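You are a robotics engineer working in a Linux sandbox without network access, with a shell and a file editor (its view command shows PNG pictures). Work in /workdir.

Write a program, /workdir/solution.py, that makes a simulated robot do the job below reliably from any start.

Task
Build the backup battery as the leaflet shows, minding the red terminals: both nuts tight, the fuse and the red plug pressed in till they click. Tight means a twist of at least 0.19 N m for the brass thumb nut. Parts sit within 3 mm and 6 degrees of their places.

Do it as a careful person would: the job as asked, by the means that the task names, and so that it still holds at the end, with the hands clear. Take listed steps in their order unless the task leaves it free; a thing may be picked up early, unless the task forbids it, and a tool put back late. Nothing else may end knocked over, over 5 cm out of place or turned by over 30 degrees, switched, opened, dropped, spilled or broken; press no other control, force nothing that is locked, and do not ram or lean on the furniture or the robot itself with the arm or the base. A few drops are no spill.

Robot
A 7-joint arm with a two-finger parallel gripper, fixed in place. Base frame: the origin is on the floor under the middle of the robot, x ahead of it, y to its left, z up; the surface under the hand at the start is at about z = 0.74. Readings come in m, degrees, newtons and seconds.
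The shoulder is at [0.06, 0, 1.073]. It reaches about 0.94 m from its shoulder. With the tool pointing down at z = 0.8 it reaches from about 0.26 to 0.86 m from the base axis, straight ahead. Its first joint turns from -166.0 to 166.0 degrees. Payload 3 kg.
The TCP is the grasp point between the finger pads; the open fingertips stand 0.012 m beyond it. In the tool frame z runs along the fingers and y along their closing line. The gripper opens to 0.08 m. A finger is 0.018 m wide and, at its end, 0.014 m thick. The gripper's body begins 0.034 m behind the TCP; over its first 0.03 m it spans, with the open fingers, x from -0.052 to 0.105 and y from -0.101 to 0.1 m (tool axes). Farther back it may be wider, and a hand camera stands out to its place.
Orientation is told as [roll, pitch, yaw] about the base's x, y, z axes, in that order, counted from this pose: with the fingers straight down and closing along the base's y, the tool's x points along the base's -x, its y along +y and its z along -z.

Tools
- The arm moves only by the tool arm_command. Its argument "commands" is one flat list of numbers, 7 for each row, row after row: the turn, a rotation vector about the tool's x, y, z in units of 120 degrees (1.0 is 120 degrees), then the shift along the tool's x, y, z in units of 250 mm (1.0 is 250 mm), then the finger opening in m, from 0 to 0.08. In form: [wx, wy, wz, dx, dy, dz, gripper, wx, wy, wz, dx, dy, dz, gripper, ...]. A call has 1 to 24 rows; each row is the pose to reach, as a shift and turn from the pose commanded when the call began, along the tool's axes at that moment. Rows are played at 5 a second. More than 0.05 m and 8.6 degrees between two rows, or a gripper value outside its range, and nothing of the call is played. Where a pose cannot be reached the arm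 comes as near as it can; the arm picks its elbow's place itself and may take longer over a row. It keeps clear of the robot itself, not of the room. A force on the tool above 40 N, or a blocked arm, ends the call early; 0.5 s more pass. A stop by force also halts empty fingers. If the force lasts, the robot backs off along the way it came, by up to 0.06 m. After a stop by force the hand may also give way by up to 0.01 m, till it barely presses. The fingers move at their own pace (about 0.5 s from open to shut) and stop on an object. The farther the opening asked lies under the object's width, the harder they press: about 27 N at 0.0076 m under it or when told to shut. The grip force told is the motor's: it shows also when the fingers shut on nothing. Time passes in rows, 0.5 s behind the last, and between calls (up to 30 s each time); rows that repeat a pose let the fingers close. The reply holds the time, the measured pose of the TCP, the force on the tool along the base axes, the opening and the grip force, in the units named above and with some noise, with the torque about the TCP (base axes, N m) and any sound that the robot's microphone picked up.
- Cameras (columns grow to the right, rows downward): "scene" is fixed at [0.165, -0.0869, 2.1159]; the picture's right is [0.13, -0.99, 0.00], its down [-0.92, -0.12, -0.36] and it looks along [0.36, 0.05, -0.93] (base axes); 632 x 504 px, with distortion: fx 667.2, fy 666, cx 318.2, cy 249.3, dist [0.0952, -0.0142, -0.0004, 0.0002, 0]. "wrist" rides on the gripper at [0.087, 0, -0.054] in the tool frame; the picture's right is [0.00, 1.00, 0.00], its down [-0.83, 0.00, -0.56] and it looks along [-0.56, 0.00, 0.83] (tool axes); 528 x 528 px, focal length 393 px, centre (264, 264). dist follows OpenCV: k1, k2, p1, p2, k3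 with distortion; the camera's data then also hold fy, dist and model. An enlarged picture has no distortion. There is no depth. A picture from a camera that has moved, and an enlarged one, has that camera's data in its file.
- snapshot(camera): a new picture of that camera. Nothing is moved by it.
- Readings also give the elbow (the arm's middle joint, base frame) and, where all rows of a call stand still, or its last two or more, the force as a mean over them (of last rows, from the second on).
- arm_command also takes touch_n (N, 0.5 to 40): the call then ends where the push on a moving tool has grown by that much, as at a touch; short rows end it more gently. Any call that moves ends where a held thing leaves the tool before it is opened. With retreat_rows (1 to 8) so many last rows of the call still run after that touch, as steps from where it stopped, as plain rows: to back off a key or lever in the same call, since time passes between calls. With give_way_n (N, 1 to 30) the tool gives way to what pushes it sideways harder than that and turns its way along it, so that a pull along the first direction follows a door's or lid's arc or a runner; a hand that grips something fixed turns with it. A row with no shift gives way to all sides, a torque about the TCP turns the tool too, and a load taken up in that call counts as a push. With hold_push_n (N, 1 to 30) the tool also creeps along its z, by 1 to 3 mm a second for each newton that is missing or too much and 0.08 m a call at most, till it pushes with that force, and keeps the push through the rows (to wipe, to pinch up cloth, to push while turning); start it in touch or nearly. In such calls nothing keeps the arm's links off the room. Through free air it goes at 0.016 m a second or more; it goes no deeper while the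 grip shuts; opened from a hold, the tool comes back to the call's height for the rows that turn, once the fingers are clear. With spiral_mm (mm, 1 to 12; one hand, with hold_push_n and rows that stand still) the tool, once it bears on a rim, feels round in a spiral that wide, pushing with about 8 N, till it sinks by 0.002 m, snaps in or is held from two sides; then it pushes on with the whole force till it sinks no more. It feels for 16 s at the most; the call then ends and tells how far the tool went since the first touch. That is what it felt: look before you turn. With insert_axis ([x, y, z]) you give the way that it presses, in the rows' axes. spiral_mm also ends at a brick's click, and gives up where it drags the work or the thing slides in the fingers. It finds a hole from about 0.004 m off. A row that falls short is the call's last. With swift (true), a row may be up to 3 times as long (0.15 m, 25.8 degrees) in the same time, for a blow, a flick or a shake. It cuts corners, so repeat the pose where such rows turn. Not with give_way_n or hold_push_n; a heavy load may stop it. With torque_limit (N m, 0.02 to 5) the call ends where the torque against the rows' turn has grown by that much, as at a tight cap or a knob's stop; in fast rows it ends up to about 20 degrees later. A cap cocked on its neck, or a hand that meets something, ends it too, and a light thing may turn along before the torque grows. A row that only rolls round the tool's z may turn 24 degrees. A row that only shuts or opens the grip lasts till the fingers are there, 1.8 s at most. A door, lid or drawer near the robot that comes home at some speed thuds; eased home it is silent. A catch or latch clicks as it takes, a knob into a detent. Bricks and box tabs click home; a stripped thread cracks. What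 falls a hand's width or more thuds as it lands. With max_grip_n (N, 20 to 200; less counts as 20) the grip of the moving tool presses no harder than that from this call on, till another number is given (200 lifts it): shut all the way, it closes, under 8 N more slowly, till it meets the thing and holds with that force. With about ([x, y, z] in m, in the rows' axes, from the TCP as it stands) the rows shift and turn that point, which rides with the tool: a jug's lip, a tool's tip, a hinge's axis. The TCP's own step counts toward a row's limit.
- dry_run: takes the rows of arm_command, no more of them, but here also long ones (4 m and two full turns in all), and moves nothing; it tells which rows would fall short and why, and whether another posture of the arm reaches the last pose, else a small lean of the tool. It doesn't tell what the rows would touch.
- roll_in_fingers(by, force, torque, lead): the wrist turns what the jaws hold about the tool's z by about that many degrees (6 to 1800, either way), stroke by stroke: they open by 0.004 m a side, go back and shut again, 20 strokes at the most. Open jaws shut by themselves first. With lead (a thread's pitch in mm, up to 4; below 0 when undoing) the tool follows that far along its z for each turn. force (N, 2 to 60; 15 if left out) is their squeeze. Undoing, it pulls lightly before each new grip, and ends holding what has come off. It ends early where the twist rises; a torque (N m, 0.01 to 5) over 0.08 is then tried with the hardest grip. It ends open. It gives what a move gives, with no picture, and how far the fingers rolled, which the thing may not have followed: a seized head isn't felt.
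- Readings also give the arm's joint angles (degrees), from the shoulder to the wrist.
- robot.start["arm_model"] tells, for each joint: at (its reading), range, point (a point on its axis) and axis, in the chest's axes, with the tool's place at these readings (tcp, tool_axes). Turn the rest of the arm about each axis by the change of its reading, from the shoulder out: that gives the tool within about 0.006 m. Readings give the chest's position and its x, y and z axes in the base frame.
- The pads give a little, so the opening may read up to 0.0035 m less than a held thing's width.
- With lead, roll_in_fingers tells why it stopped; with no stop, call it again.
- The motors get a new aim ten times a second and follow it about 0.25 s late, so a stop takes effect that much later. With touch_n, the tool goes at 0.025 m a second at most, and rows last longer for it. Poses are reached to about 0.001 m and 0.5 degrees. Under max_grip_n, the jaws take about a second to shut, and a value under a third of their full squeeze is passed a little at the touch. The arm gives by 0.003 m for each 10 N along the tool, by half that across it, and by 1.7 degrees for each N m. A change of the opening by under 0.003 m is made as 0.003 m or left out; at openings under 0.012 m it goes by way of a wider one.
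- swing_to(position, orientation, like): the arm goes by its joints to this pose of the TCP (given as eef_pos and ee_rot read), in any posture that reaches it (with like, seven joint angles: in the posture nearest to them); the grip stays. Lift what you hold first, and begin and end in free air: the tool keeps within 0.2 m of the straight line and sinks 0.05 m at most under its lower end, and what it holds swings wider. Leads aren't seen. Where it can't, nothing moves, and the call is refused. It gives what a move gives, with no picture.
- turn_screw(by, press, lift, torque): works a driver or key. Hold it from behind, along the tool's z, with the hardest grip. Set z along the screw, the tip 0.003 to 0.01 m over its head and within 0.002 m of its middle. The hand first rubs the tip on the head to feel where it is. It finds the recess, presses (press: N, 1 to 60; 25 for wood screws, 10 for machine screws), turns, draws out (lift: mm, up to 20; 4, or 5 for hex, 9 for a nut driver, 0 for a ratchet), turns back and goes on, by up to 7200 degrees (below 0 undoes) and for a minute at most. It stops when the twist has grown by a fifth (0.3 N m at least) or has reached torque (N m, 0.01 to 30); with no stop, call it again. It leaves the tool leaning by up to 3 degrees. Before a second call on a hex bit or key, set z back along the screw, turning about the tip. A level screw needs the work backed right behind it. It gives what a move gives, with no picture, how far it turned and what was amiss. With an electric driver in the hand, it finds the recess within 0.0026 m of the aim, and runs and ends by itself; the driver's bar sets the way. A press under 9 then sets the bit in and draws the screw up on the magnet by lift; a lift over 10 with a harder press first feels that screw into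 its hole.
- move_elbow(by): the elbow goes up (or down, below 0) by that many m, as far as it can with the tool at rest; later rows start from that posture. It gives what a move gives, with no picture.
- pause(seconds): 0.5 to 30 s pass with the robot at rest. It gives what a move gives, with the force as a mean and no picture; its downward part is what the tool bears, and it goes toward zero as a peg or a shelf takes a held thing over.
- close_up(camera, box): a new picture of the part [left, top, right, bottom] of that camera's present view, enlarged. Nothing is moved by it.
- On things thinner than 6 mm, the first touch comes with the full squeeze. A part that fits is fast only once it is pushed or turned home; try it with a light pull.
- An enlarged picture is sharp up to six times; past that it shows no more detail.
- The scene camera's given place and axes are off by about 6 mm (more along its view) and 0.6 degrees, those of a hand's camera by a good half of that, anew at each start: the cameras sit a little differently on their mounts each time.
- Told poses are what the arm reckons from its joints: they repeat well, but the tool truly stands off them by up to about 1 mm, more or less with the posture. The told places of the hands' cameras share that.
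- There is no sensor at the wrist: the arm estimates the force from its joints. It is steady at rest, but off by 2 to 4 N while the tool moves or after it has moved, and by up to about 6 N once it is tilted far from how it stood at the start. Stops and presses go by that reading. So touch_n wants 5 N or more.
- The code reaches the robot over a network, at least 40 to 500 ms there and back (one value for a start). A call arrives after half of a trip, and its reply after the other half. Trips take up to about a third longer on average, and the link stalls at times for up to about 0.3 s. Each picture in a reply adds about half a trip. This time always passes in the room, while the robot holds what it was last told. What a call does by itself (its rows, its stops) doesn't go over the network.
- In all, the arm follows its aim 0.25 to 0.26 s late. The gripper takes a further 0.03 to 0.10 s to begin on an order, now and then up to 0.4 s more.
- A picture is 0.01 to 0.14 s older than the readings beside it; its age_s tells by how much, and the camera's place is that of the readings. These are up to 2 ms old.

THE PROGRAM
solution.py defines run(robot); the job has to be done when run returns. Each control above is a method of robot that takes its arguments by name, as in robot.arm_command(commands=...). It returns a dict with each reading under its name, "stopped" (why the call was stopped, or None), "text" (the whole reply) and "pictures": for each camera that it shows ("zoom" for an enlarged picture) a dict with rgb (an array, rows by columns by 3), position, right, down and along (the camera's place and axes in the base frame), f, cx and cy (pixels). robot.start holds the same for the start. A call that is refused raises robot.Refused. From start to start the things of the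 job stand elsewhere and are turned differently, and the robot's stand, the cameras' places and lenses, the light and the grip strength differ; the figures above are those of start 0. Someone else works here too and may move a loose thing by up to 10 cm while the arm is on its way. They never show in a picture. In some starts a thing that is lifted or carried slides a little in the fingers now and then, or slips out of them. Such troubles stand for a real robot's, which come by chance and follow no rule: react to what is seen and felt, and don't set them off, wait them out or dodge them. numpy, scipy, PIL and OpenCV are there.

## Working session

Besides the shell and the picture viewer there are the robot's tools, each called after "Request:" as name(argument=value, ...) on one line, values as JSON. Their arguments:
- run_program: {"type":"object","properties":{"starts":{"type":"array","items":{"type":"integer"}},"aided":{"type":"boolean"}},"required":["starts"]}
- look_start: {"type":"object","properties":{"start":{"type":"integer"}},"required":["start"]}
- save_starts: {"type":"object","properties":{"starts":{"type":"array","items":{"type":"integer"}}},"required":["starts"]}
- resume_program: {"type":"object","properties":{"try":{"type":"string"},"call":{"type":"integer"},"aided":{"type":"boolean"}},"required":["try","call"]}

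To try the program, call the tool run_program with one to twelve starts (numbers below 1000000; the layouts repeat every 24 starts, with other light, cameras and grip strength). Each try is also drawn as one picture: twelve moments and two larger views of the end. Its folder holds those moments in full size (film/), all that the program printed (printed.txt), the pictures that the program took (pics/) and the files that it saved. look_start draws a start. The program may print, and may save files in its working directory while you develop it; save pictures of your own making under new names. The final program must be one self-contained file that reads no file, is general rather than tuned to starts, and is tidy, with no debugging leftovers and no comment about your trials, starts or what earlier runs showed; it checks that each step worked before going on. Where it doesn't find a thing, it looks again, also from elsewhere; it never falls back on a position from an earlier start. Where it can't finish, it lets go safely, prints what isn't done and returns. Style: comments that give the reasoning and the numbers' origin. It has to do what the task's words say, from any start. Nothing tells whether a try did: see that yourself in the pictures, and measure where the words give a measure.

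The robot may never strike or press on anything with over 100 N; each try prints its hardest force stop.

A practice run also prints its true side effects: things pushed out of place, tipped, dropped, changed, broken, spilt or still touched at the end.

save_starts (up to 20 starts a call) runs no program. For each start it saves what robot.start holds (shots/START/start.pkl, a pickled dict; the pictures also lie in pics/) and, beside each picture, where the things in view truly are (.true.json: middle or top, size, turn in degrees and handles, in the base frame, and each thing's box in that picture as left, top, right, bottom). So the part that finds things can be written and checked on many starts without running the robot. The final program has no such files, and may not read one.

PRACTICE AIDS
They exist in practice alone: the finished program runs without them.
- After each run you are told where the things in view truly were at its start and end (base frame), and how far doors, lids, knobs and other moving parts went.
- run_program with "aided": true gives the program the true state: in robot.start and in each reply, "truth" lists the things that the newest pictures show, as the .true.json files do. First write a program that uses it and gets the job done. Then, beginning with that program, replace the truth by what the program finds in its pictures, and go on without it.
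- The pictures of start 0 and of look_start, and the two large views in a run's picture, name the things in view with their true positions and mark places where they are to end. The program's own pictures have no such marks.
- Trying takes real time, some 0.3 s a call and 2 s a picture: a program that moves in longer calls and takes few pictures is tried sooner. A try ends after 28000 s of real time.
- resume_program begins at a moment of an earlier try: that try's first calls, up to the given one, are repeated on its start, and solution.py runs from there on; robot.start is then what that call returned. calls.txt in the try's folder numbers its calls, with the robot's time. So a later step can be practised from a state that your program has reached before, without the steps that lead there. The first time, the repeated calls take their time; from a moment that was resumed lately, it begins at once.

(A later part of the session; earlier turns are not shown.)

Request:
run_program(starts=[252,253,254,255,256,257])

```text
start 252: the program ran to its end; ended at 1853 s after 1146 calls; force stops 0; side effects: none; picture: runs/060_start252/film.png
truly, at the start (base frame, m): battery frame middle [0.536, 0.589, 0.821], turned 39.0 degrees; blue battery cell middle [0.482, 0.399, 0.79], turned -64.0 degrees; blue battery cell middle [0.345, 0.544, 0.79], turned 70.0 degrees; blue battery cell middle [0.288, 0.8, 0.79], turned -87.0 degrees; blue battery cell middle [0.182, 0.703, 0.79], turned -31.0 degrees; green cell divider middle [0.259, 0.675, 0.796], turned -33.0 degrees; orange cell link middle [0.805, 0.313, 0.753], turned 84.0 degrees; green cell divider middle [0.295, 0.652, 0.796], turned -33.0 degrees; orange cell link middle [0.33, 0.432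, 0.753], turned -32.0 degrees; green cell divider middle [0.326, 0.631, 0.796], turned -33.0 degrees; orange cell link middle [0.729, 0.233, 0.753], turned 98.0 degrees; black battery lid middle [0.741, 0.559, 0.764], turned -63.0 degrees; brass thumb nut middle [0.527, 0.152, 0.748], turned 105.0 degrees; brass thumb nut middle [0.456, 0.29, 0.748], turned 53.0 degrees; yellow fuse middle [0.565, 0.484, 0.744], turned 43.0 degrees; red isolator plug middle [0.643, 0.217, 0.749], turned -97.0 degrees
truly, at the end (base frame, m): battery frame middle [0.51, 0.563, 0.821], turned 39.0 degrees; blue battery cell middle [0.522, 0.573, 0.799], turned 39.0 degrees; blue battery cell middle [0.546, 0.593, 0.799], turned -141.0 degrees; blue battery cell middle [0.498, 0.554, 0.799], turned -141.0 degrees; black battery lid middle [0.51, 0.565, 0.878], turned 39.0 degrees; brass thumb nut middle [0.456, 0.52, 0.893], turned -155.0 degrees; brass thumb nut middle [0.564, 0.606, 0.893], turned -134.0 degrees; yellow fuse middle [0.483, 0.542, 0.903], turned 40.0 degrees; red isolator plug middle [0.538, 0.587, 0.906], turned 39.0 degrees; fuse block middle [0.696, 0.314, 0.748], turned -46.0 degrees; lid rest middle [0.735, 0.417, 0.756], turned -45.0 degrees; link board middle [0.594, 0.368, 0.747], turned -45.0 degrees
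the left divider: the divider slipped out of the fingers
the right divider: the divider lies otherwise than it seemed
the plug: the plug slipped out of the fingers
The battery is built.

start 253: the program ran to its end; ended at 1363 s after 998 calls; force stops 0; side effects: none; picture: runs/060_start253/film.png
truly, at the start (base frame, m): battery frame middle [0.531, 0.512, 0.821], turned 48.0 degrees; blue battery cell middle [0.115, 0.584, 0.79], turned -140.0 degrees; blue battery cell middle [0.271, 0.755, 0.79], turned 161.0 degrees; blue battery cell middle [0.488, 0.665, 0.79], turned -150.0 degrees; blue battery cell middle [0.255, 0.598, 0.79], turned -110.0 degrees; green cell divider middle [0.352, 0.67, 0.796], turned -43.0 degrees; orange cell link middle [0.403, 0.342, 0.753], turned -137.0 degrees; green cell divider middle [0.382, 0.64, 0.796], turned -43.0 degrees; orange cell link middle [0.578, 0.224, 0.753], turned -85.0 degrees; green cell divider middle [0.41, 0.615, 0.796], turned -43.0 degrees; orange cell link middle [0.449, 0.119, 0.753], turned 109.0 degrees; black battery lid middle [0.805, 0.452, 0.764], turned 102.0 degrees; brass thumb nut middle [0.491, 0.202, 0.748], turned 160.0 degrees; brass thumb nut middle [0.482, 0.111, 0.748], turned 40.0 degrees; yellow fuse middle [0.556, 0.412, 0.744], turned -43.0 degrees; red isolator plug middle [0.572, 0.127, 0.749], turned -50.0 degrees
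truly, at the end (base frame, m): battery frame middle [0.526, 0.516, 0.821], turned 47.0 degrees; blue battery cell middle [0.537, 0.527, 0.799], turned 47.0 degrees; blue battery cell middle [0.494, 0.482, 0.799], turned 46.0 degrees; blue battery cell middle [0.558, 0.549, 0.799], turned -133.0 degrees; blue battery cell middle [0.515, 0.505, 0.799], turned -133.0 degrees; green cell divider middle [0.525, 0.516, 0.813], turned -134.0 degrees; orange cell link middle [0.56, 0.526, 0.853], turned 47.0 degrees; green cell divider middle [0.505, 0.494, 0.813], turned 47.0 degrees; orange cell link middle [0.518, 0.482, 0.853], turned -133.0 degrees; green cell divider middle [0.547, 0.539, 0.813], turned -134.0 degrees; orange cell link middle [0.512, 0.528, 0.853], turned -134.0 degrees; black battery lid middle [0.526, 0.517, 0.878], turned 47.0 degrees; brass thumb nut middle [0.574, 0.566, 0.893], turned -5.0 degrees; brass thumb nut middle [0.479, 0.466, 0.893], turned -117.0 degrees; yellow fuse middle [0.501, 0.491, 0.904], turned -133.0 degrees; red isolator plug middle [0.551, 0.543, 0.906], turned 46.0 degrees
The battery is built.

start 254: the program ran to its end; ended at 1786 s after 1062 calls; force stops 0; side effects: none; picture: runs/060_start254/film.png
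truly, at the start (base frame, m): battery frame middle [0.378, 0.441, 0.821], turned -132.0 degrees; blue battery cell middle [0.403, 0.747, 0.79], turned -41.0 degrees; blue battery cell middle [0.431, 0.609, 0.79], turned -18.0 degrees; blue battery cell middle [0.189, 0.695, 0.79], turned 104.0 degrees; blue battery cell middle [0.203, 0.496, 0.79], turned -57.0 degrees; green cell divider middle [0.256, 0.583, 0.796], turned -55.0 degrees; orange cell link middle [0.604, 0.35, 0.769], turned -47.0 degrees; green cell divider middle [0.28, 0.549, 0.796], turned -55.0 degrees; orange cell link middle [0.595, 0.581, 0.753], turned 176.0 degrees; green cell divider middle [0.302, 0.518, 0.796], turned -55.0 degrees; orange cell link middle [0.245, 0.465, 0.753], turned -144.0 degrees; black battery lid middle [0.771, 0.411, 0.769], turned 25.0 degrees; brass thumb nut middle [0.759, 0.206, 0.748], turned -64.0 degrees; brass thumb nut middle [0.523, 0.275, 0.748], turned -82.0 degrees; yellow fuse middle [0.646, 0.529, 0.744], turned -136.0 degrees; red isolator plug middle [0.551, 0.209, 0.749], turned -164.0 degrees
truly, at the end (base frame, m): battery frame middle [0.376, 0.444, 0.821], turned -133.0 degrees; blue battery cell middle [0.386, 0.455, 0.799], turned 47.0 degrees; blue battery cell middle [0.345, 0.41, 0.799], turned 47.0 degrees; blue battery cell middle [0.407, 0.478, 0.799], turned -133.0 degrees; blue battery cell middle [0.365, 0.433, 0.799], turned -133.0 degrees; green cell divider middle [0.396, 0.467, 0.813], turned 47.0 degrees; orange cell link middle [0.388, 0.432, 0.853], turned -133.0 degrees; green cell divider middle [0.375, 0.444, 0.813], turned -133.0 degrees; orange cell link middle [0.342, 0.434, 0.853], turned 47.0 degrees; green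 cell divider middle [0.354, 0.421, 0.813], turned -133.0 degrees; orange cell link middle [0.383, 0.479, 0.853], turned 47.0 degrees; black battery lid middle [0.375, 0.444, 0.878], turned -133.0 degrees; brass thumb nut middle [0.329, 0.393, 0.893], turned 98.0 degrees; brass thumb nut middle [0.423, 0.494, 0.893], turned -174.0 degrees; yellow fuse middle [0.399, 0.471, 0.903], turned -132.0 degrees; red isolator plug middle [0.351, 0.418, 0.906], turned -132.0 degrees
the right nut: the nut lies otherwise than it seemed
the plug: the plug lies otherwise than it seemed
The battery is built.

start 255: the program ran to its end; ended at 1418 s after 1028 calls; force stops 0; side effects: none; picture: runs/060_start255/film.png
truly, at the start (base frame, m): battery frame middle [0.404, -0.294, 0.821], turned 123.0 degrees; blue battery cell middle [0.563, -0.269, 0.79], turned 117.0 degrees; blue battery cell middle [0.51, -0.625, 0.79], turned 47.0 degrees; blue battery cell middle [0.472, -0.106, 0.79], turned -133.0 degrees; blue battery cell middle [0.78, -0.218, 0.79], turned -50.0 degrees; green cell divider middle [0.612, -0.37, 0.796], turned -119.0 degrees; orange cell link middle [0.425, -0.535, 0.753], turned -45.0 degrees; green cell divider middle [0.592, -0.407, 0.796], turned -119.0 degrees; orange cell link middle [0.49, -0.535, 0.753], turned -17.0 degrees; green cell divider middle [0.574, -0.44, 0.796], turned -119.0 degrees; orange cell link middle [0.179, -0.506, 0.753], turned -141.0 degrees; black battery lid middle [0.397, -0.788, 0.764], turned 5.0 degrees; brass thumb nut middle [0.495, -0.448, 0.748], turned -38.0 degrees; brass thumb nut middle [0.141, -0.693, 0.748], turned 4.0 degrees; yellow fuse middle [0.392, -0.436, 0.744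], turned 77.0 degrees; red isolator plug middle [0.265, -0.351, 0.749], turned -168.0 degrees
truly, at the end (base frame, m): battery frame middle [0.409, -0.292, 0.821], turned 124.0 degrees; blue battery cell middle [0.4, -0.279, 0.799], turned 124.0 degrees; blue battery cell middle [0.383, -0.254, 0.799], turned -56.0 degrees; black battery lid middle [0.409, -0.291, 0.878], turned 124.0 degrees; brass thumb nut middle [0.37, -0.235, 0.893], turned -31.0 degrees; brass thumb nut middle [0.447, -0.349, 0.893], turned -92.0 degrees; yellow fuse middle [0.429, -0.321, 0.903], turned -57.0 degrees; red isolator plug middle [0.389, -0.261, 0.906], turned 124.0 degrees; link board middle [0.297, -0.523, 0.747], turned -135.0 degrees; fuse block middle [0.244, -0.625, 0.748], turned -135.0 degrees; lid rest middle [0.357, -0.668, 0.756], turned -130.0 degrees
the plug: the plug slipped out of the fingers
The battery is built.

start 256: the program ran to its end; ended at 1587 s after 992 calls; force stops 0; side effects: none; picture: runs/060_start256/film.png
truly, at the start (base frame, m): battery frame middle [0.697, 0.027, 0.821], turned 14.0 degrees; blue battery cell middle [0.713, 0.331, 0.79], turned 30.0 degrees; blue battery cell middle [0.507, 0.04, 0.79], turned 115.0 degrees; blue battery cell middle [0.577, 0.353, 0.79], turned -149.0 degrees; blue battery cell middle [0.456, 0.119, 0.79], turned -41.0 degrees; green cell divider middle [0.685, 0.228, 0.796], turned -62.0 degrees; orange cell link middle [0.456, -0.087, 0.753], turned 9.0 degrees; green cell divider middle [0.704, 0.19, 0.796], turned -62.0 degrees; orange cell link middle [0.514, -0.265, 0.753], turned -144.0 degrees; green cell divider middle [0.722, 0.157, 0.796], turned -62.0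 degrees; orange cell link middle [0.644, -0.354, 0.753], turned 43.0 degrees; black battery lid middle [0.807, -0.217, 0.768], turned -153.0 degrees; brass thumb nut middle [0.426, -0.002, 0.748], turned 137.0 degrees; brass thumb nut middle [0.454, -0.369, 0.748], turned -15.0 degrees; yellow fuse middle [0.518, -0.083, 0.744], turned 71.0 degrees; red isolator plug middle [0.429, -0.177, 0.749], turned 82.0 degrees
truly, at the end (base frame, m): battery frame middle [0.699, 0.025, 0.821], turned 11.0 degrees; blue battery cell middle [0.655, 0.016, 0.799], turned 11.0 degrees; blue battery cell middle [0.745, 0.033, 0.799], turned -169.0 degrees; orange cell link middle [0.673, 0.0, 0.853], turned 11.0 degrees; black battery lid middle [0.7, 0.025, 0.878], turned 10.0 degrees; brass thumb nut middle [0.632, 0.012, 0.893], turned -43.0 degrees; brass thumb nut middle [0.767, 0.037, 0.893], turned -111.0 degrees; yellow fuse middle [0.665, 0.019, 0.903], turned -169.0 degrees; red isolator plug middle [0.736, 0.031, 0.906], turned -170.0 degrees; fuse block middle [0.615, -0.27, 0.748], turned -90.0 degrees; link board middle [0.58, -0.16, 0.747], turned -90.0 degrees; lid rest middle [0.752, -0.268, 0.756], turned -65.0 degrees
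the right nut: the nut lies otherwise than it seemed
The battery is built.

start 257: the program ran to its end; ended at 1676 s after 1166 calls; force stops 0; side effects: none; picture: runs/060_start257/film.png
truly, at the start (base frame, m): battery frame middle [0.462, -0.402, 0.821], turned -132.0 degrees; blue battery cell middle [0.551, -0.516, 0.79], turned -135.0 degrees; blue battery cell middle [0.602, -0.196, 0.79], turned -1.0 degrees; blue battery cell middle [0.362, -0.204, 0.79], turned 122.0 degrees; blue battery cell middle [0.496, -0.113, 0.79], turned 89.0 degrees; green cell divider middle [0.672, -0.257, 0.796], turned -130.0 degrees; orange cell link middle [0.305, -0.348, 0.753], turned -41.0 degrees; green cell divider middle [0.645, -0.29, 0.796], turned -130.0 degrees; orange cell link middle [0.44, -0.279, 0.753], turned 26.0 degrees; green cell divider middle [0.621, -0.318, 0.796], turned -130.0 degrees; orange cell link middle [0.409, -0.723, 0.753], turned -7.0 degrees; black battery lid middle [0.083, -0.621, 0.764], turned -36.0 degrees; brass thumb nut middle [0.252, -0.511, 0.748], turned 119.0 degrees; brass thumb nut middle [0.31, -0.316, 0.748], turned 150.0 degrees; yellow fuse middle [0.187, -0.332, 0.744], turned -61.0 degrees; red isolator plug middle [0.145, -0.476, 0.749], turned 100.0 degrees
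truly, at the end (base frame, m): battery frame middle [0.463, -0.401, 0.821], turned -133.0 degrees; black battery lid middle [0.464, -0.401, 0.878], turned -133.0 degrees; brass thumb nut middle [0.416, -0.451, 0.893], turned -131.0 degrees; red isolator plug middle [0.439, -0.427, 0.906], turned -134.0 degrees; link board middle [0.332, -0.488, 0.747], turned -135.0 degrees; lid rest middle [0.382, -0.629, 0.756], turned -135.0 degrees; fuse block middle [0.279, -0.59, 0.748], turned -135.0 degrees
cell 4: the cell lies otherwise than it seemed
the fuse: the fuse isn't where it was
the fuse: it won't go in
The battery is built.
```

```bash
cd /workdir; grep -n -E "pickle|open\(|truth" solution.py; cat exp/ends.py; python3 exp/ends.py 060; ls runs/060_start257 runs/060_start257/film; grep -c "" runs/060_start257/calls.txt; tail -n 5 runs/060_start257/calls.txt | cut -c1-250
```

```text
1951:    def seat_open(self, part, seat):
1956:        return any(map(self.within_grasp, parts)) and self.seat_open(parts[0], seat)
2443:        push = planner.seat_open(parts[0], seat) and planner.shoving(parts)
"""ends.py RUNNO: per start the first and last film frames and the last wrist picture that shows most of the battery's top"""
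import sys,glob,os,cv2,numpy as np
rows=[]
for d in sorted(glob.glob(f'/workdir/runs/{sys.argv[1]}_start*')):
    if len(sys.argv)>2 and d.split('start')[-1] not in sys.argv[2:]: continue
    F=sorted(glob.glob(d+'/film/*.png'));H=320
    ims=[cv2.imread(F[0]),cv2.imread(F[-1])]
    Z=sorted(glob.glob(d+'/pics/*_zoom.png'),key=lambda f:int(os.path.basename(f).split('_')[0]))[-1]
    n=int(os.path.basename(Z).split('_')[0]);W=glob.glob(d+f'/pics/{n-1:03d}_wrist.png')
    ims.append(cv2.imread(W[0] if W else Z))
    ims=[cv2.resize(i,(i.shape[1]*H//i.shape[0],H),interpolation=cv2.INTER_AREA) for i in ims]
    r=np.hstack(ims);cv2.putText(r,d.split('start')[-1],(4,20),0,.7,(0,0,255),2);rows.append(r)
cv2.imwrite('/workdir/tmp/m.png',np.vstack(rows))
runs/060_start257:
calls.txt
film
film.png
pics
printed.txt
solution.py

runs/060_start257/film:
00_0s.png
01_48s.png
02_117s.png
03_187s.png
04_288s.png
05_403s.png
06_617s.png
07_807s.png
08_994s.png
09_1224s.png
10_1429s.png
11_1676s.png
1166
1162 1668.0 s snapshot
1163 1672.3 s swing_to
1164 1673.5 s arm_command
1165 1673.7 s snapshot
1166 1675.9 s arm_command
```

View /workdir/tmp/m.png

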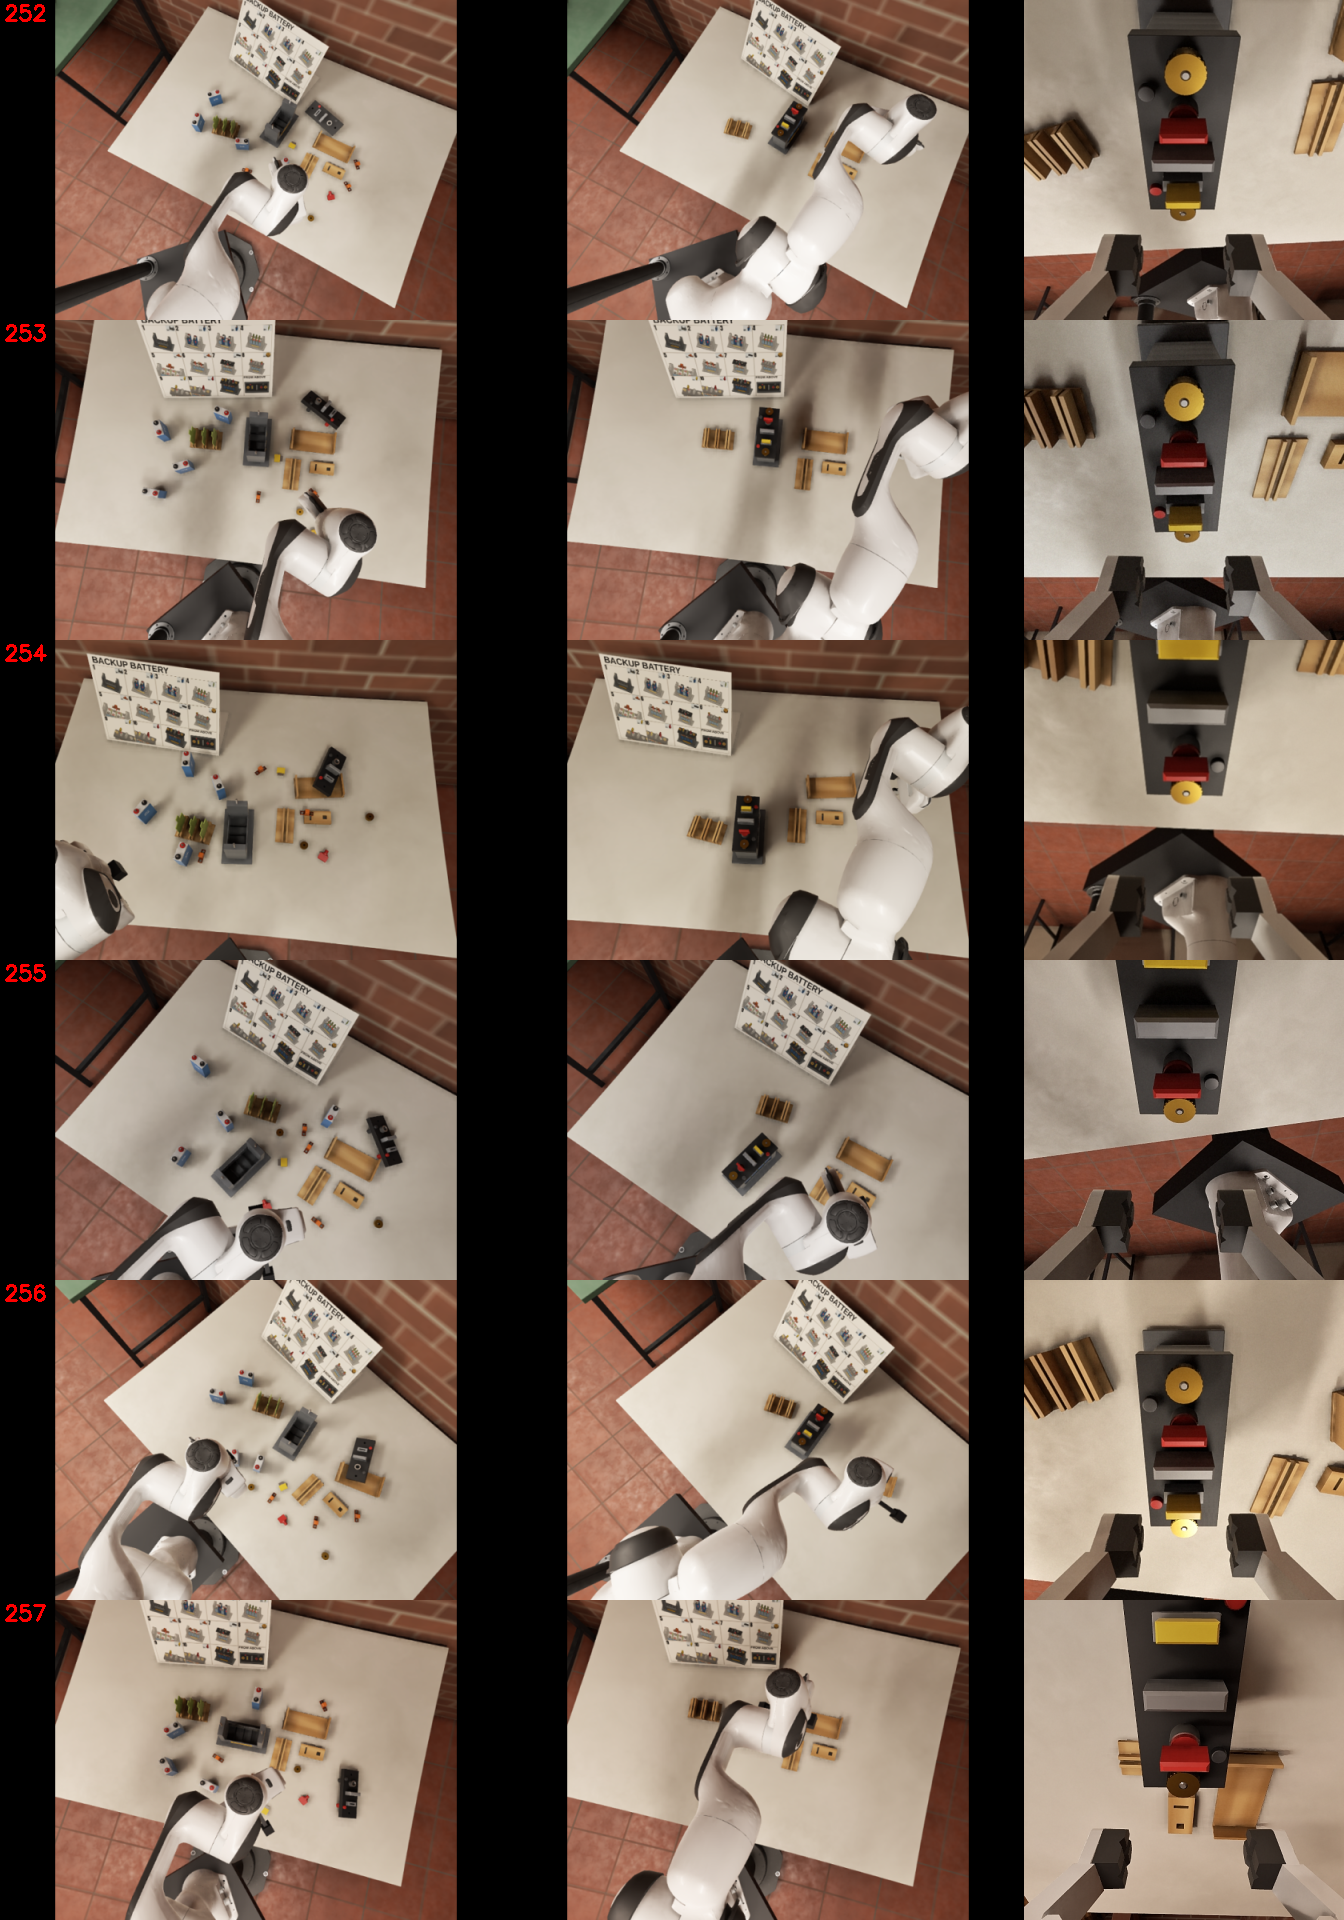

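View /workdir/runs/060_start257/film.png

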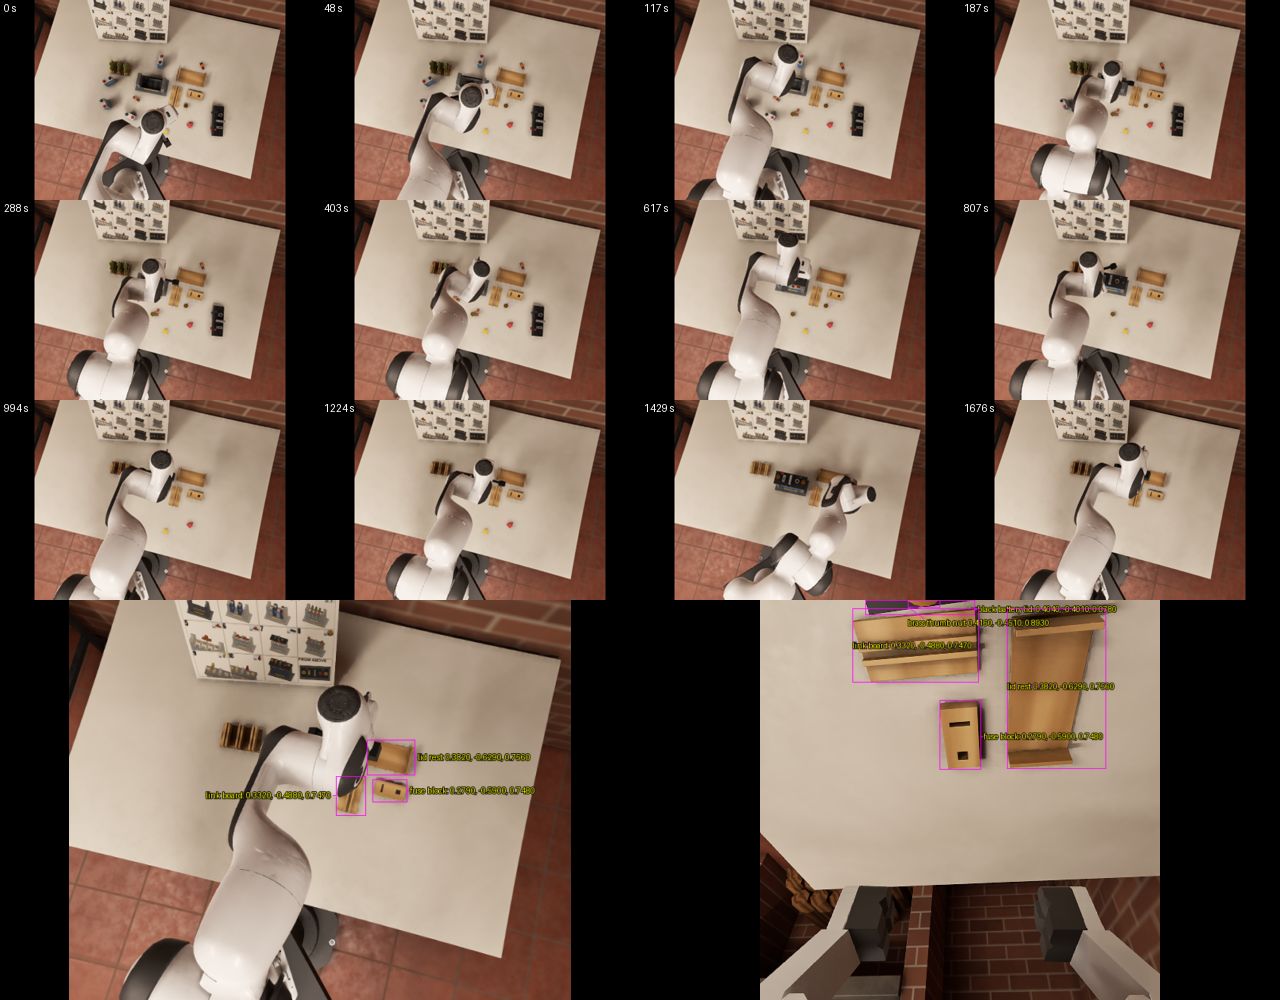

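```bash
cd /workdir && cat exp/pm.py; python3 exp/pm.py 060_start257 1480 1640 12 zoom
```

```text
"""pm.py RUN t0 t1 n [wrist|zoom]: montage of a run's own pictures between two robot times"""
import sys,glob,os,cv2,numpy as np
run,t0,t1,n=sys.argv[1],float(sys.argv[2]),float(sys.argv[3]),int(sys.argv[4]);kind=sys.argv[5] if len(sys.argv)>5 else ''
calls=[l.split() for l in open(f'/workdir/runs/{run}/calls.txt')]
shots=[float(c[1]) for c in calls if c and c[-1] in('snapshot','close_up')]
fs=[f for f in sorted(glob.glob(f'/workdir/runs/{run}/pics/*.png'),key=lambda f:int(os.path.basename(f).split('_')[0])) if 'scene' not in f]
P=[(t,f) for t,f in zip(shots[::-1],fs[::-1]) if t0<=t<=t1 and kind in os.path.basename(f)][::-1];P=[P[int(k)] for k in np.linspace(0,len(P)-1,min(n,len(P)))]
ims=[]
for t,f in P:
    im=cv2.resize(cv2.imread(f),(300,300),interpolation=cv2.INTER_AREA);cv2.putText(im,'%.0f %s'%(t,os.path.basename(f)[:4]),(4,16),0,.5,(0,0,255),2);ims.append(im)
while len(ims)%4: ims.append(np.zeros_like(ims[0]))
cv2.imwrite('/workdir/tmp/m.png',np.vstack([np.hstack(ims[k:k+4]) for k in range(0,len(ims),4)]))
```

View /workdir/tmp/m.png

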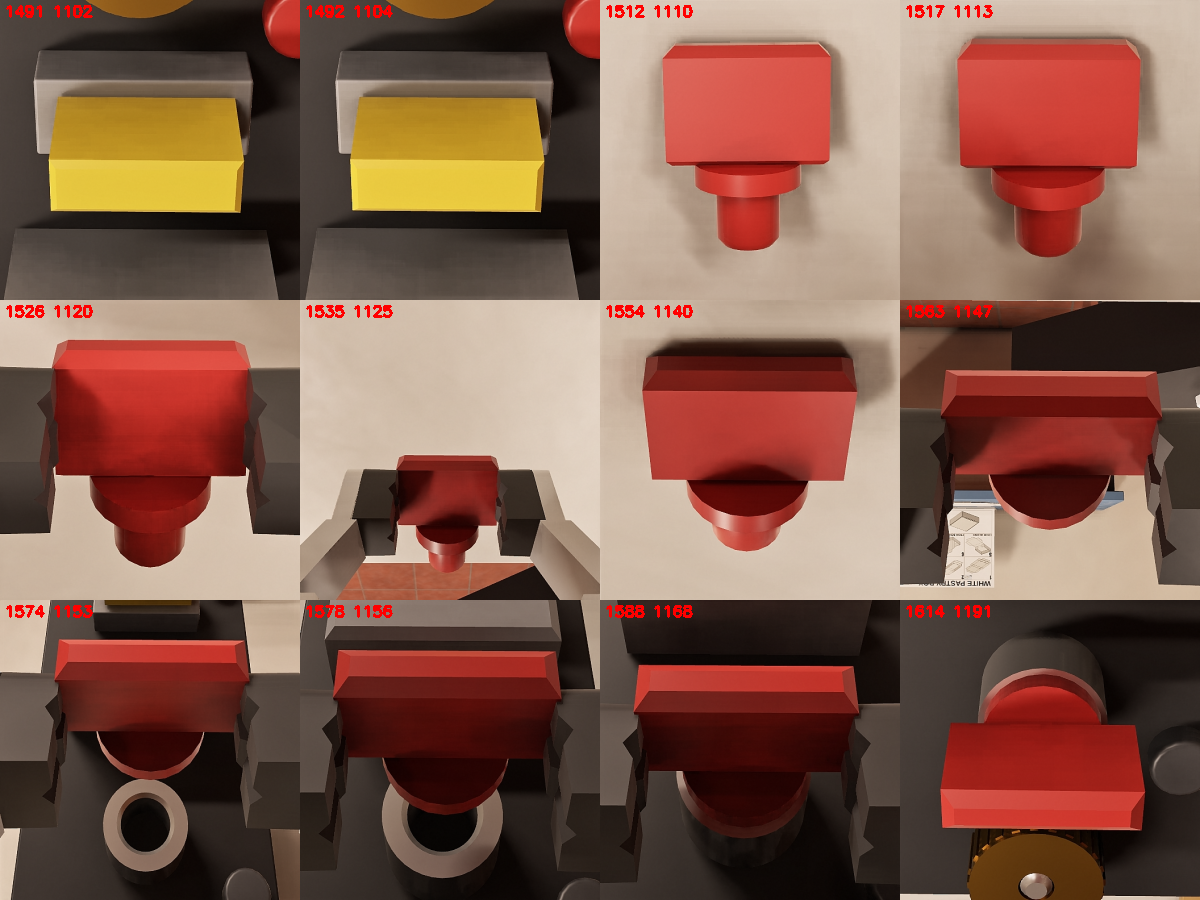

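```bash
cd /workdir && md5sum solution.py
```

```text
839a79a4b538a2cf7d5cc3ae4d62cf5d  solution.py
```

Request:
run_program(starts=[258,259,260,261,262,263])

```text
start 258: the program ran to its end; ended at 1593 s after 1120 calls; force stops 0; side effects: none; picture: runs/061_start258/film.png
truly, at the start (base frame, m): battery frame middle [0.368, 0.42, 0.821], turned -39.0 degrees; blue battery cell middle [0.295, 0.838, 0.79], turned 157.0 degrees; blue battery cell middle [0.195, 0.436, 0.79], turned -85.0 degrees; blue battery cell middle [0.477, 0.562, 0.79], turned 78.0 degrees; blue battery cell middle [0.429, 0.77, 0.79], turned 156.0 degrees; green cell divider middle [0.305, 0.698, 0.796], turned -57.0 degrees; orange cell link middle [0.489, 0.632, 0.753], turned 118.0 degrees; green cell divider middle [0.328, 0.662, 0.796], turned -57.0 degrees; orange cell link middle [0.538, 0.326, 0.747], turned 31.0 degrees; green cell divider middle [0.349, 0.631, 0.796], turned -57.0 degrees; orange cell link middle [0.607, 0.173, 0.753], turned 98.0 degrees; black battery lid middle [0.72, 0.573, 0.781], turned 117.0 degrees; brass thumb nut middle [0.465, 0.251, 0.748], turned -150.0 degrees; brass thumb nut middle [0.716, 0.302, 0.748], turned 69.0 degrees; yellow fuse middle [0.806, 0.338, 0.744], turned 98.0 degrees; red isolator plug middle [0.574, 0.547, 0.749], turned 71.0 degrees
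truly, at the end (base frame, m): battery frame middle [0.365, 0.417, 0.821], turned -40.0 degrees; blue battery cell middle [0.401, 0.387, 0.799], turned 140.0 degrees; blue battery cell middle [0.354, 0.427, 0.799], turned 140.0 degrees; blue battery cell middle [0.33, 0.446, 0.799], turned -40.0 degrees; blue battery cell middle [0.377, 0.407, 0.799], turned -40.0 degrees; black battery lid middle [0.366, 0.416, 0.878], turned -40.0 degrees; brass thumb nut middle [0.418, 0.373, 0.893], turned -10.0 degrees; brass thumb nut middle [0.312, 0.461, 0.893], turned 172.0 degrees; yellow fuse middle [0.338, 0.44, 0.903], turned 140.0 degrees; red isolator plug middle [0.393, 0.393, 0.906], turned -38.0 degrees; fuse block middle [0.661, 0.279, 0.748], turned -45.0 degrees; link board middle [0.593, 0.402, 0.747], turned -71.0 degrees; lid rest middle [0.715, 0.491, 0.756], turned -65.0 degrees
cell 2: the cell slipped out of the fingers
cell 2: the cell isn't where it was
The battery is built.

start 259: the program ran to its end; ended at 1414 s after 1030 calls; force stops 0; side effects: none; picture: runs/061_start259/film.png
truly, at the start (base frame, m): battery frame middle [0.673, 0.005, 0.821], turned -97.0 degrees; blue battery cell middle [0.56, 0.115, 0.79], turned 76.0 degrees; blue battery cell middle [0.459, 0.294, 0.79], turned -83.0 degrees; blue battery cell middle [0.801, 0.075, 0.79], turned -152.0 degrees; blue battery cell middle [0.757, 0.346, 0.79], turned 99.0 degrees; green cell divider middle [0.707, 0.28, 0.796], turned -115.0 degrees; orange cell link middle [0.46, 0.041, 0.753], turned 179.0 degrees; green cell divider middle [0.689, 0.242, 0.796], turned -115.0 degrees; orange cell link middle [0.346, -0.238, 0.753], turned -83.0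 degrees; green cell divider middle [0.673, 0.208, 0.796], turned -115.0 degrees; orange cell link middle [0.462, -0.276, 0.753], turned -137.0 degrees; black battery lid middle [0.749, -0.309, 0.781], turned 91.0 degrees; brass thumb nut middle [0.371, -0.227, 0.748], turned 69.0 degrees; brass thumb nut middle [0.498, -0.017, 0.748], turned -171.0 degrees; yellow fuse middle [0.641, -0.392, 0.744], turned -56.0 degrees; red isolator plug middle [0.781, -0.093, 0.749], turned 124.0 degrees
truly, at the end (base frame, m): battery frame middle [0.677, 0.005, 0.821], turned -100.0 degrees; blue battery cell middle [0.67, -0.04, 0.799], turned 80.0 degrees; blue battery cell middle [0.675, -0.01, 0.799], turned -100.0 degrees; blue battery cell middle [0.68, 0.02, 0.799], turned 80.0 degrees; black battery lid middle [0.678, 0.004, 0.878], turned -100.0 degrees; brass thumb nut middle [0.665, -0.063, 0.893], turned -10.0 degrees; red isolator plug middle [0.672, -0.031, 0.906], turned -99.0 degrees; link board middle [0.58, -0.16, 0.747], turned -90.0 degrees; lid rest middle [0.703, -0.234, 0.756], turned -85.0 degrees; fuse block middle [0.615, -0.27, 0.748], turned -90.0 degrees
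cell 2: the cell slipped out of the fingers
The battery is built.

start 260: the program ran to its end; ended at 1703 s after 1095 calls; force stops 0; side effects: none; picture: runs/061_start260/film.png
truly, at the start (base frame, m): battery frame middle [0.453, 0.066, 0.821], turned 49.0 degrees; blue battery cell middle [0.66, 0.042, 0.79], turned 88.0 degrees; blue battery cell middle [0.542, 0.34, 0.79], turned -67.0 degrees; blue battery cell middle [0.79, 0.094, 0.79], turned -170.0 degrees; blue battery cell middle [0.749, 0.268, 0.79], turned -149.0 degrees; green cell divider middle [0.618, 0.277, 0.796], turned -86.0 degrees; orange cell link middle [0.633, 0.12, 0.753], turned 25.0 degrees; green cell divider middle [0.621, 0.235, 0.796], turned -86.0 degrees; orange cell link middle [0.625, -0.029, 0.753], turned -8.0 degrees; green cell divider middle [0.623, 0.197, 0.796], turned -86.0 degrees; orange cell link middle [0.485, -0.22, 0.753], turned -115.0 degrees; black battery lid middle [0.931, -0.134, 0.764], turned 152.0 degrees; brass thumb nut middle [0.706, -0.093, 0.748], turned -67.0 degrees; brass thumb nut middle [0.733, -0.317, 0.748], turned 69.0 degrees; yellow fuse middle [0.745, -0.019, 0.744], turned 58.0 degrees; red isolator plug middle [0.622, -0.362, 0.749], turned 79.0 degrees
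truly, at the end (base frame, m): battery frame middle [0.451, 0.069, 0.821], turned 49.0 degrees; blue battery cell middle [0.421, 0.034, 0.799], turned 49.0 degrees; blue battery cell middle [0.481, 0.103, 0.799], turned -131.0 degrees; blue battery cell middle [0.461, 0.08, 0.799], turned 49.0 degrees; blue battery cell middle [0.441, 0.057, 0.799], turned -131.0 degrees; black battery lid middle [0.451, 0.068, 0.878], turned 49.0 degrees; brass thumb nut middle [0.405, 0.017, 0.893], turned -113.0 degrees; brass thumb nut middle [0.496, 0.12, 0.893], turned -52.0 degrees; yellow fuse middle [0.428, 0.041, 0.903], turned 49.0 degrees; red isolator plug middle [0.475, 0.095, 0.906], turned 48.0 degrees; link board middle [0.58, -0.16, 0.747], turned -90.0 degrees; fuse block middle [0.615, -0.27, 0.748], turned -90.0 degrees; lid rest middle [0.831, -0.158, 0.756], turned -56.0 degrees
the middle divider: the divider slipped out of the fingers
the lid: the lid slipped out of the fingers
the lid: a rack lies 0.040 m from where it was
The battery is built.

start 261: the program ran to its end; ended at 1571 s after 1068 calls; force stops 0; side effects: none; picture: runs/061_start261/film.png
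truly, at the start (base frame, m): battery frame middle [0.6, 0.496, 0.821], turned -46.0 degrees; blue battery cell middle [0.475, 0.422, 0.79], turned 161.0 degrees; blue battery cell middle [0.394, 0.443, 0.79], turned 27.0 degrees; blue battery cell middle [0.363, 0.716, 0.79], turned -160.0 degrees; blue battery cell middle [0.307, 0.649, 0.79], turned 52.0 degrees; green cell divider middle [0.463, 0.685, 0.796], turned -62.0 degrees; orange cell link middle [0.852, 0.316, 0.763], turned -98.0 degrees; green cell divider middle [0.483, 0.647, 0.796], turned -62.0 degrees; orange cell link middle [0.771, 0.358, 0.759], turned -123.0 degrees; green cell divider middle [0.5, 0.614, 0.796], turned -62.0 degrees; orange cell link middle [0.63, 0.252, 0.753], turned -115.0 degrees; black battery lid middle [0.822, 0.488, 0.781], turned 152.0 degrees; brass thumb nut middle [0.609, 0.324, 0.748], turned -118.0 degrees; brass thumb nut middle [0.788, 0.16, 0.748], turned -89.0 degrees; yellow fuse middle [0.565, 0.362, 0.744], turned -175.0 degrees; red isolator plug middle [0.629, 0.177, 0.749], turned -140.0 degrees
truly, at the end (base frame, m): battery frame middle [0.599, 0.495, 0.821], turned -47.0 degrees; blue battery cell middle [0.61, 0.484, 0.799], turned -47.0 degrees; blue battery cell middle [0.568, 0.528, 0.799], turned -47.0 degrees; blue battery cell middle [0.631, 0.462, 0.799], turned 133.0 degrees; blue battery cell middle [0.589, 0.506, 0.799], turned 133.0 degrees; black battery lid middle [0.6, 0.495, 0.878], turned -47.0 degrees; brass thumb nut middle [0.552, 0.545, 0.893], turned -123.0 degrees; brass thumb nut middle [0.647, 0.445, 0.893], turned -73.0 degrees; yellow fuse middle [0.576, 0.522, 0.903], turned -47.0 degrees; red isolator plug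 middle [0.625, 0.469, 0.906], turned -47.0 degrees; link board middle [0.734, 0.355, 0.747], turned -45.0 degrees; fuse block middle [0.836, 0.283, 0.748], turned -23.0 degrees; lid rest middle [0.861, 0.415, 0.756], turned -40.0 degrees
the right nut: the nut lies otherwise than it seemed
The battery is built.

start 262: the program ran to its end; ended at 1554 s after 1060 calls; force stops 0; side effects: none; picture: runs/061_start262/film.png
truly, at the start (base frame, m): battery frame middle [0.69, 0.232, 0.821], turned -150.0 degrees; blue battery cell middle [0.71, 0.568, 0.79], turned -78.0 degrees; blue battery cell middle [0.447, 0.168, 0.79], turned -76.0 degrees; blue battery cell middle [0.439, 0.633, 0.79], turned 19.0 degrees; blue battery cell middle [0.537, 0.359, 0.79], turned -86.0 degrees; green cell divider middle [0.715, 0.46, 0.796], turned -77.0 degrees; orange cell link middle [0.493, 0.084, 0.753], turned -27.0 degrees; green cell divider middle [0.725, 0.419, 0.796], turned -77.0 degrees; orange cell link middle [0.44, 0.313, 0.753], turned 99.0 degrees; green cell divider middle [0.734, 0.382, 0.796], turned -77.0 degrees; orange cell link middle [0.536, -0.122, 0.763], turned 19.0 degrees; black battery lid middle [0.362, -0.065, 0.764], turned -87.0 degrees; brass thumb nut middle [0.734, 0.092, 0.748], turned -56.0 degrees; brass thumb nut middle [0.544, 0.13, 0.748], turned 97.0 degrees; yellow fuse middle [0.494, -0.192, 0.744], turned 42.0 degrees; red isolator plug middle [0.715, -0.172, 0.749], turned 56.0 degrees
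truly, at the end (base frame, m): battery frame middle [0.691, 0.232, 0.821], turned -151.0 degrees; blue battery cell middle [0.651, 0.21, 0.799], turned 29.0 degrees; blue battery cell middle [0.678, 0.225, 0.799], turned -151.0 degrees; blue battery cell middle [0.731, 0.255, 0.799], turned -151.0 degrees; blue battery cell middle [0.704, 0.24, 0.799], turned 29.0 degrees; black battery lid middle [0.689, 0.233, 0.878], turned -151.0 degrees; brass thumb nut middle [0.751, 0.266, 0.893], turned -138.0 degrees; brass thumb nut middle [0.631, 0.199, 0.893], turned 55.0 degrees; yellow fuse middle [0.721, 0.251, 0.903], turned 30.0 degrees; red isolator plug middle [0.658, 0.215, 0.906], turned 29.0 degrees; link board middle [0.58, 0.04, 0.747], turned -90.0 degrees; fuse block middle [0.568, -0.104, 0.748], turned -74.0 degrees; lid rest middle [0.715, -0.025, 0.756], turned -90.0 degrees
the middle divider: the divider has shifted in the fingers
the rear link: the link seems to have been moved
the rear link: the link isn't where it was
The battery is built.

start 263: the program ran to its end; ended at 1522 s after 974 calls; force stops 0; side effects: none; picture: runs/061_start263/film.png
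truly, at the start (base frame, m): battery frame middle [0.631, 0.017, 0.821], turned -96.0 degrees; blue battery cell middle [0.739, 0.014, 0.79], turned -129.0 degrees; blue battery cell middle [0.466, 0.152, 0.79], turned -1.0 degrees; blue battery cell middle [0.44, 0.072, 0.79], turned -83.0 degrees; blue battery cell middle [0.382, 0.312, 0.79], turned -124.0 degrees; green cell divider middle [0.609, 0.266, 0.796], turned -95.0 degrees; orange cell link middle [0.472, -0.142, 0.753], turned -12.0 degrees; green cell divider middle [0.606, 0.223, 0.796], turned -95.0 degrees; orange cell link middle [0.483, 0.012, 0.753], turned -37.0 degrees; green cell divider middle [0.603, 0.186, 0.796], turned -95.0 degrees; orange cell link middle [0.624, -0.38, 0.753], turned 128.0 degrees; black battery lid middle [0.794, -0.249, 0.777], turned -114.0 degrees; brass thumb nut middle [0.454, -0.166, 0.748], turned 83.0 degrees; brass thumb nut middle [0.444, -0.32, 0.748], turned -177.0 degrees; yellow fuse middle [0.764, -0.049, 0.744], turned 0.0 degrees; red isolator plug middle [0.507, -0.32, 0.749], turned -101.0 degrees
truly, at the end (base frame, m): battery frame middle [0.629, 0.017, 0.821], turned -96.0 degrees; blue battery cell middle [0.623, -0.028, 0.799], turned 84.0 degrees; blue battery cell middle [0.634, 0.062, 0.799], turned -96.0 degrees; blue battery cell middle [0.63, 0.032, 0.799], turned 84.0 degrees; blue battery cell middle [0.627, 0.002, 0.799], turned -96.0 degrees; black battery lid middle [0.629, 0.017, 0.878], turned -96.0 degrees; brass thumb nut middle [0.621, -0.051, 0.893], turned 128.0 degrees; brass thumb nut middle [0.636, 0.086, 0.893], turned -68.0 degrees; yellow fuse middle [0.634, 0.053, 0.903], turned -95.0 degrees; red isolator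 plug middle [0.625, -0.019, 0.906], turned -96.0 degrees; link board middle [0.58, -0.16, 0.747], turned -90.0 degrees; fuse block middle [0.615, -0.27, 0.748], turned -90.0 degrees; lid rest middle [0.715, -0.225, 0.756], turned -90.0 degrees
the left front link: the link seems to have been moved
the right front link: the link isn't where it was
The battery is built.
```

```bash
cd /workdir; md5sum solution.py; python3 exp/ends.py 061
```

```text
839a79a4b538a2cf7d5cc3ae4d62cf5d  solution.py
```

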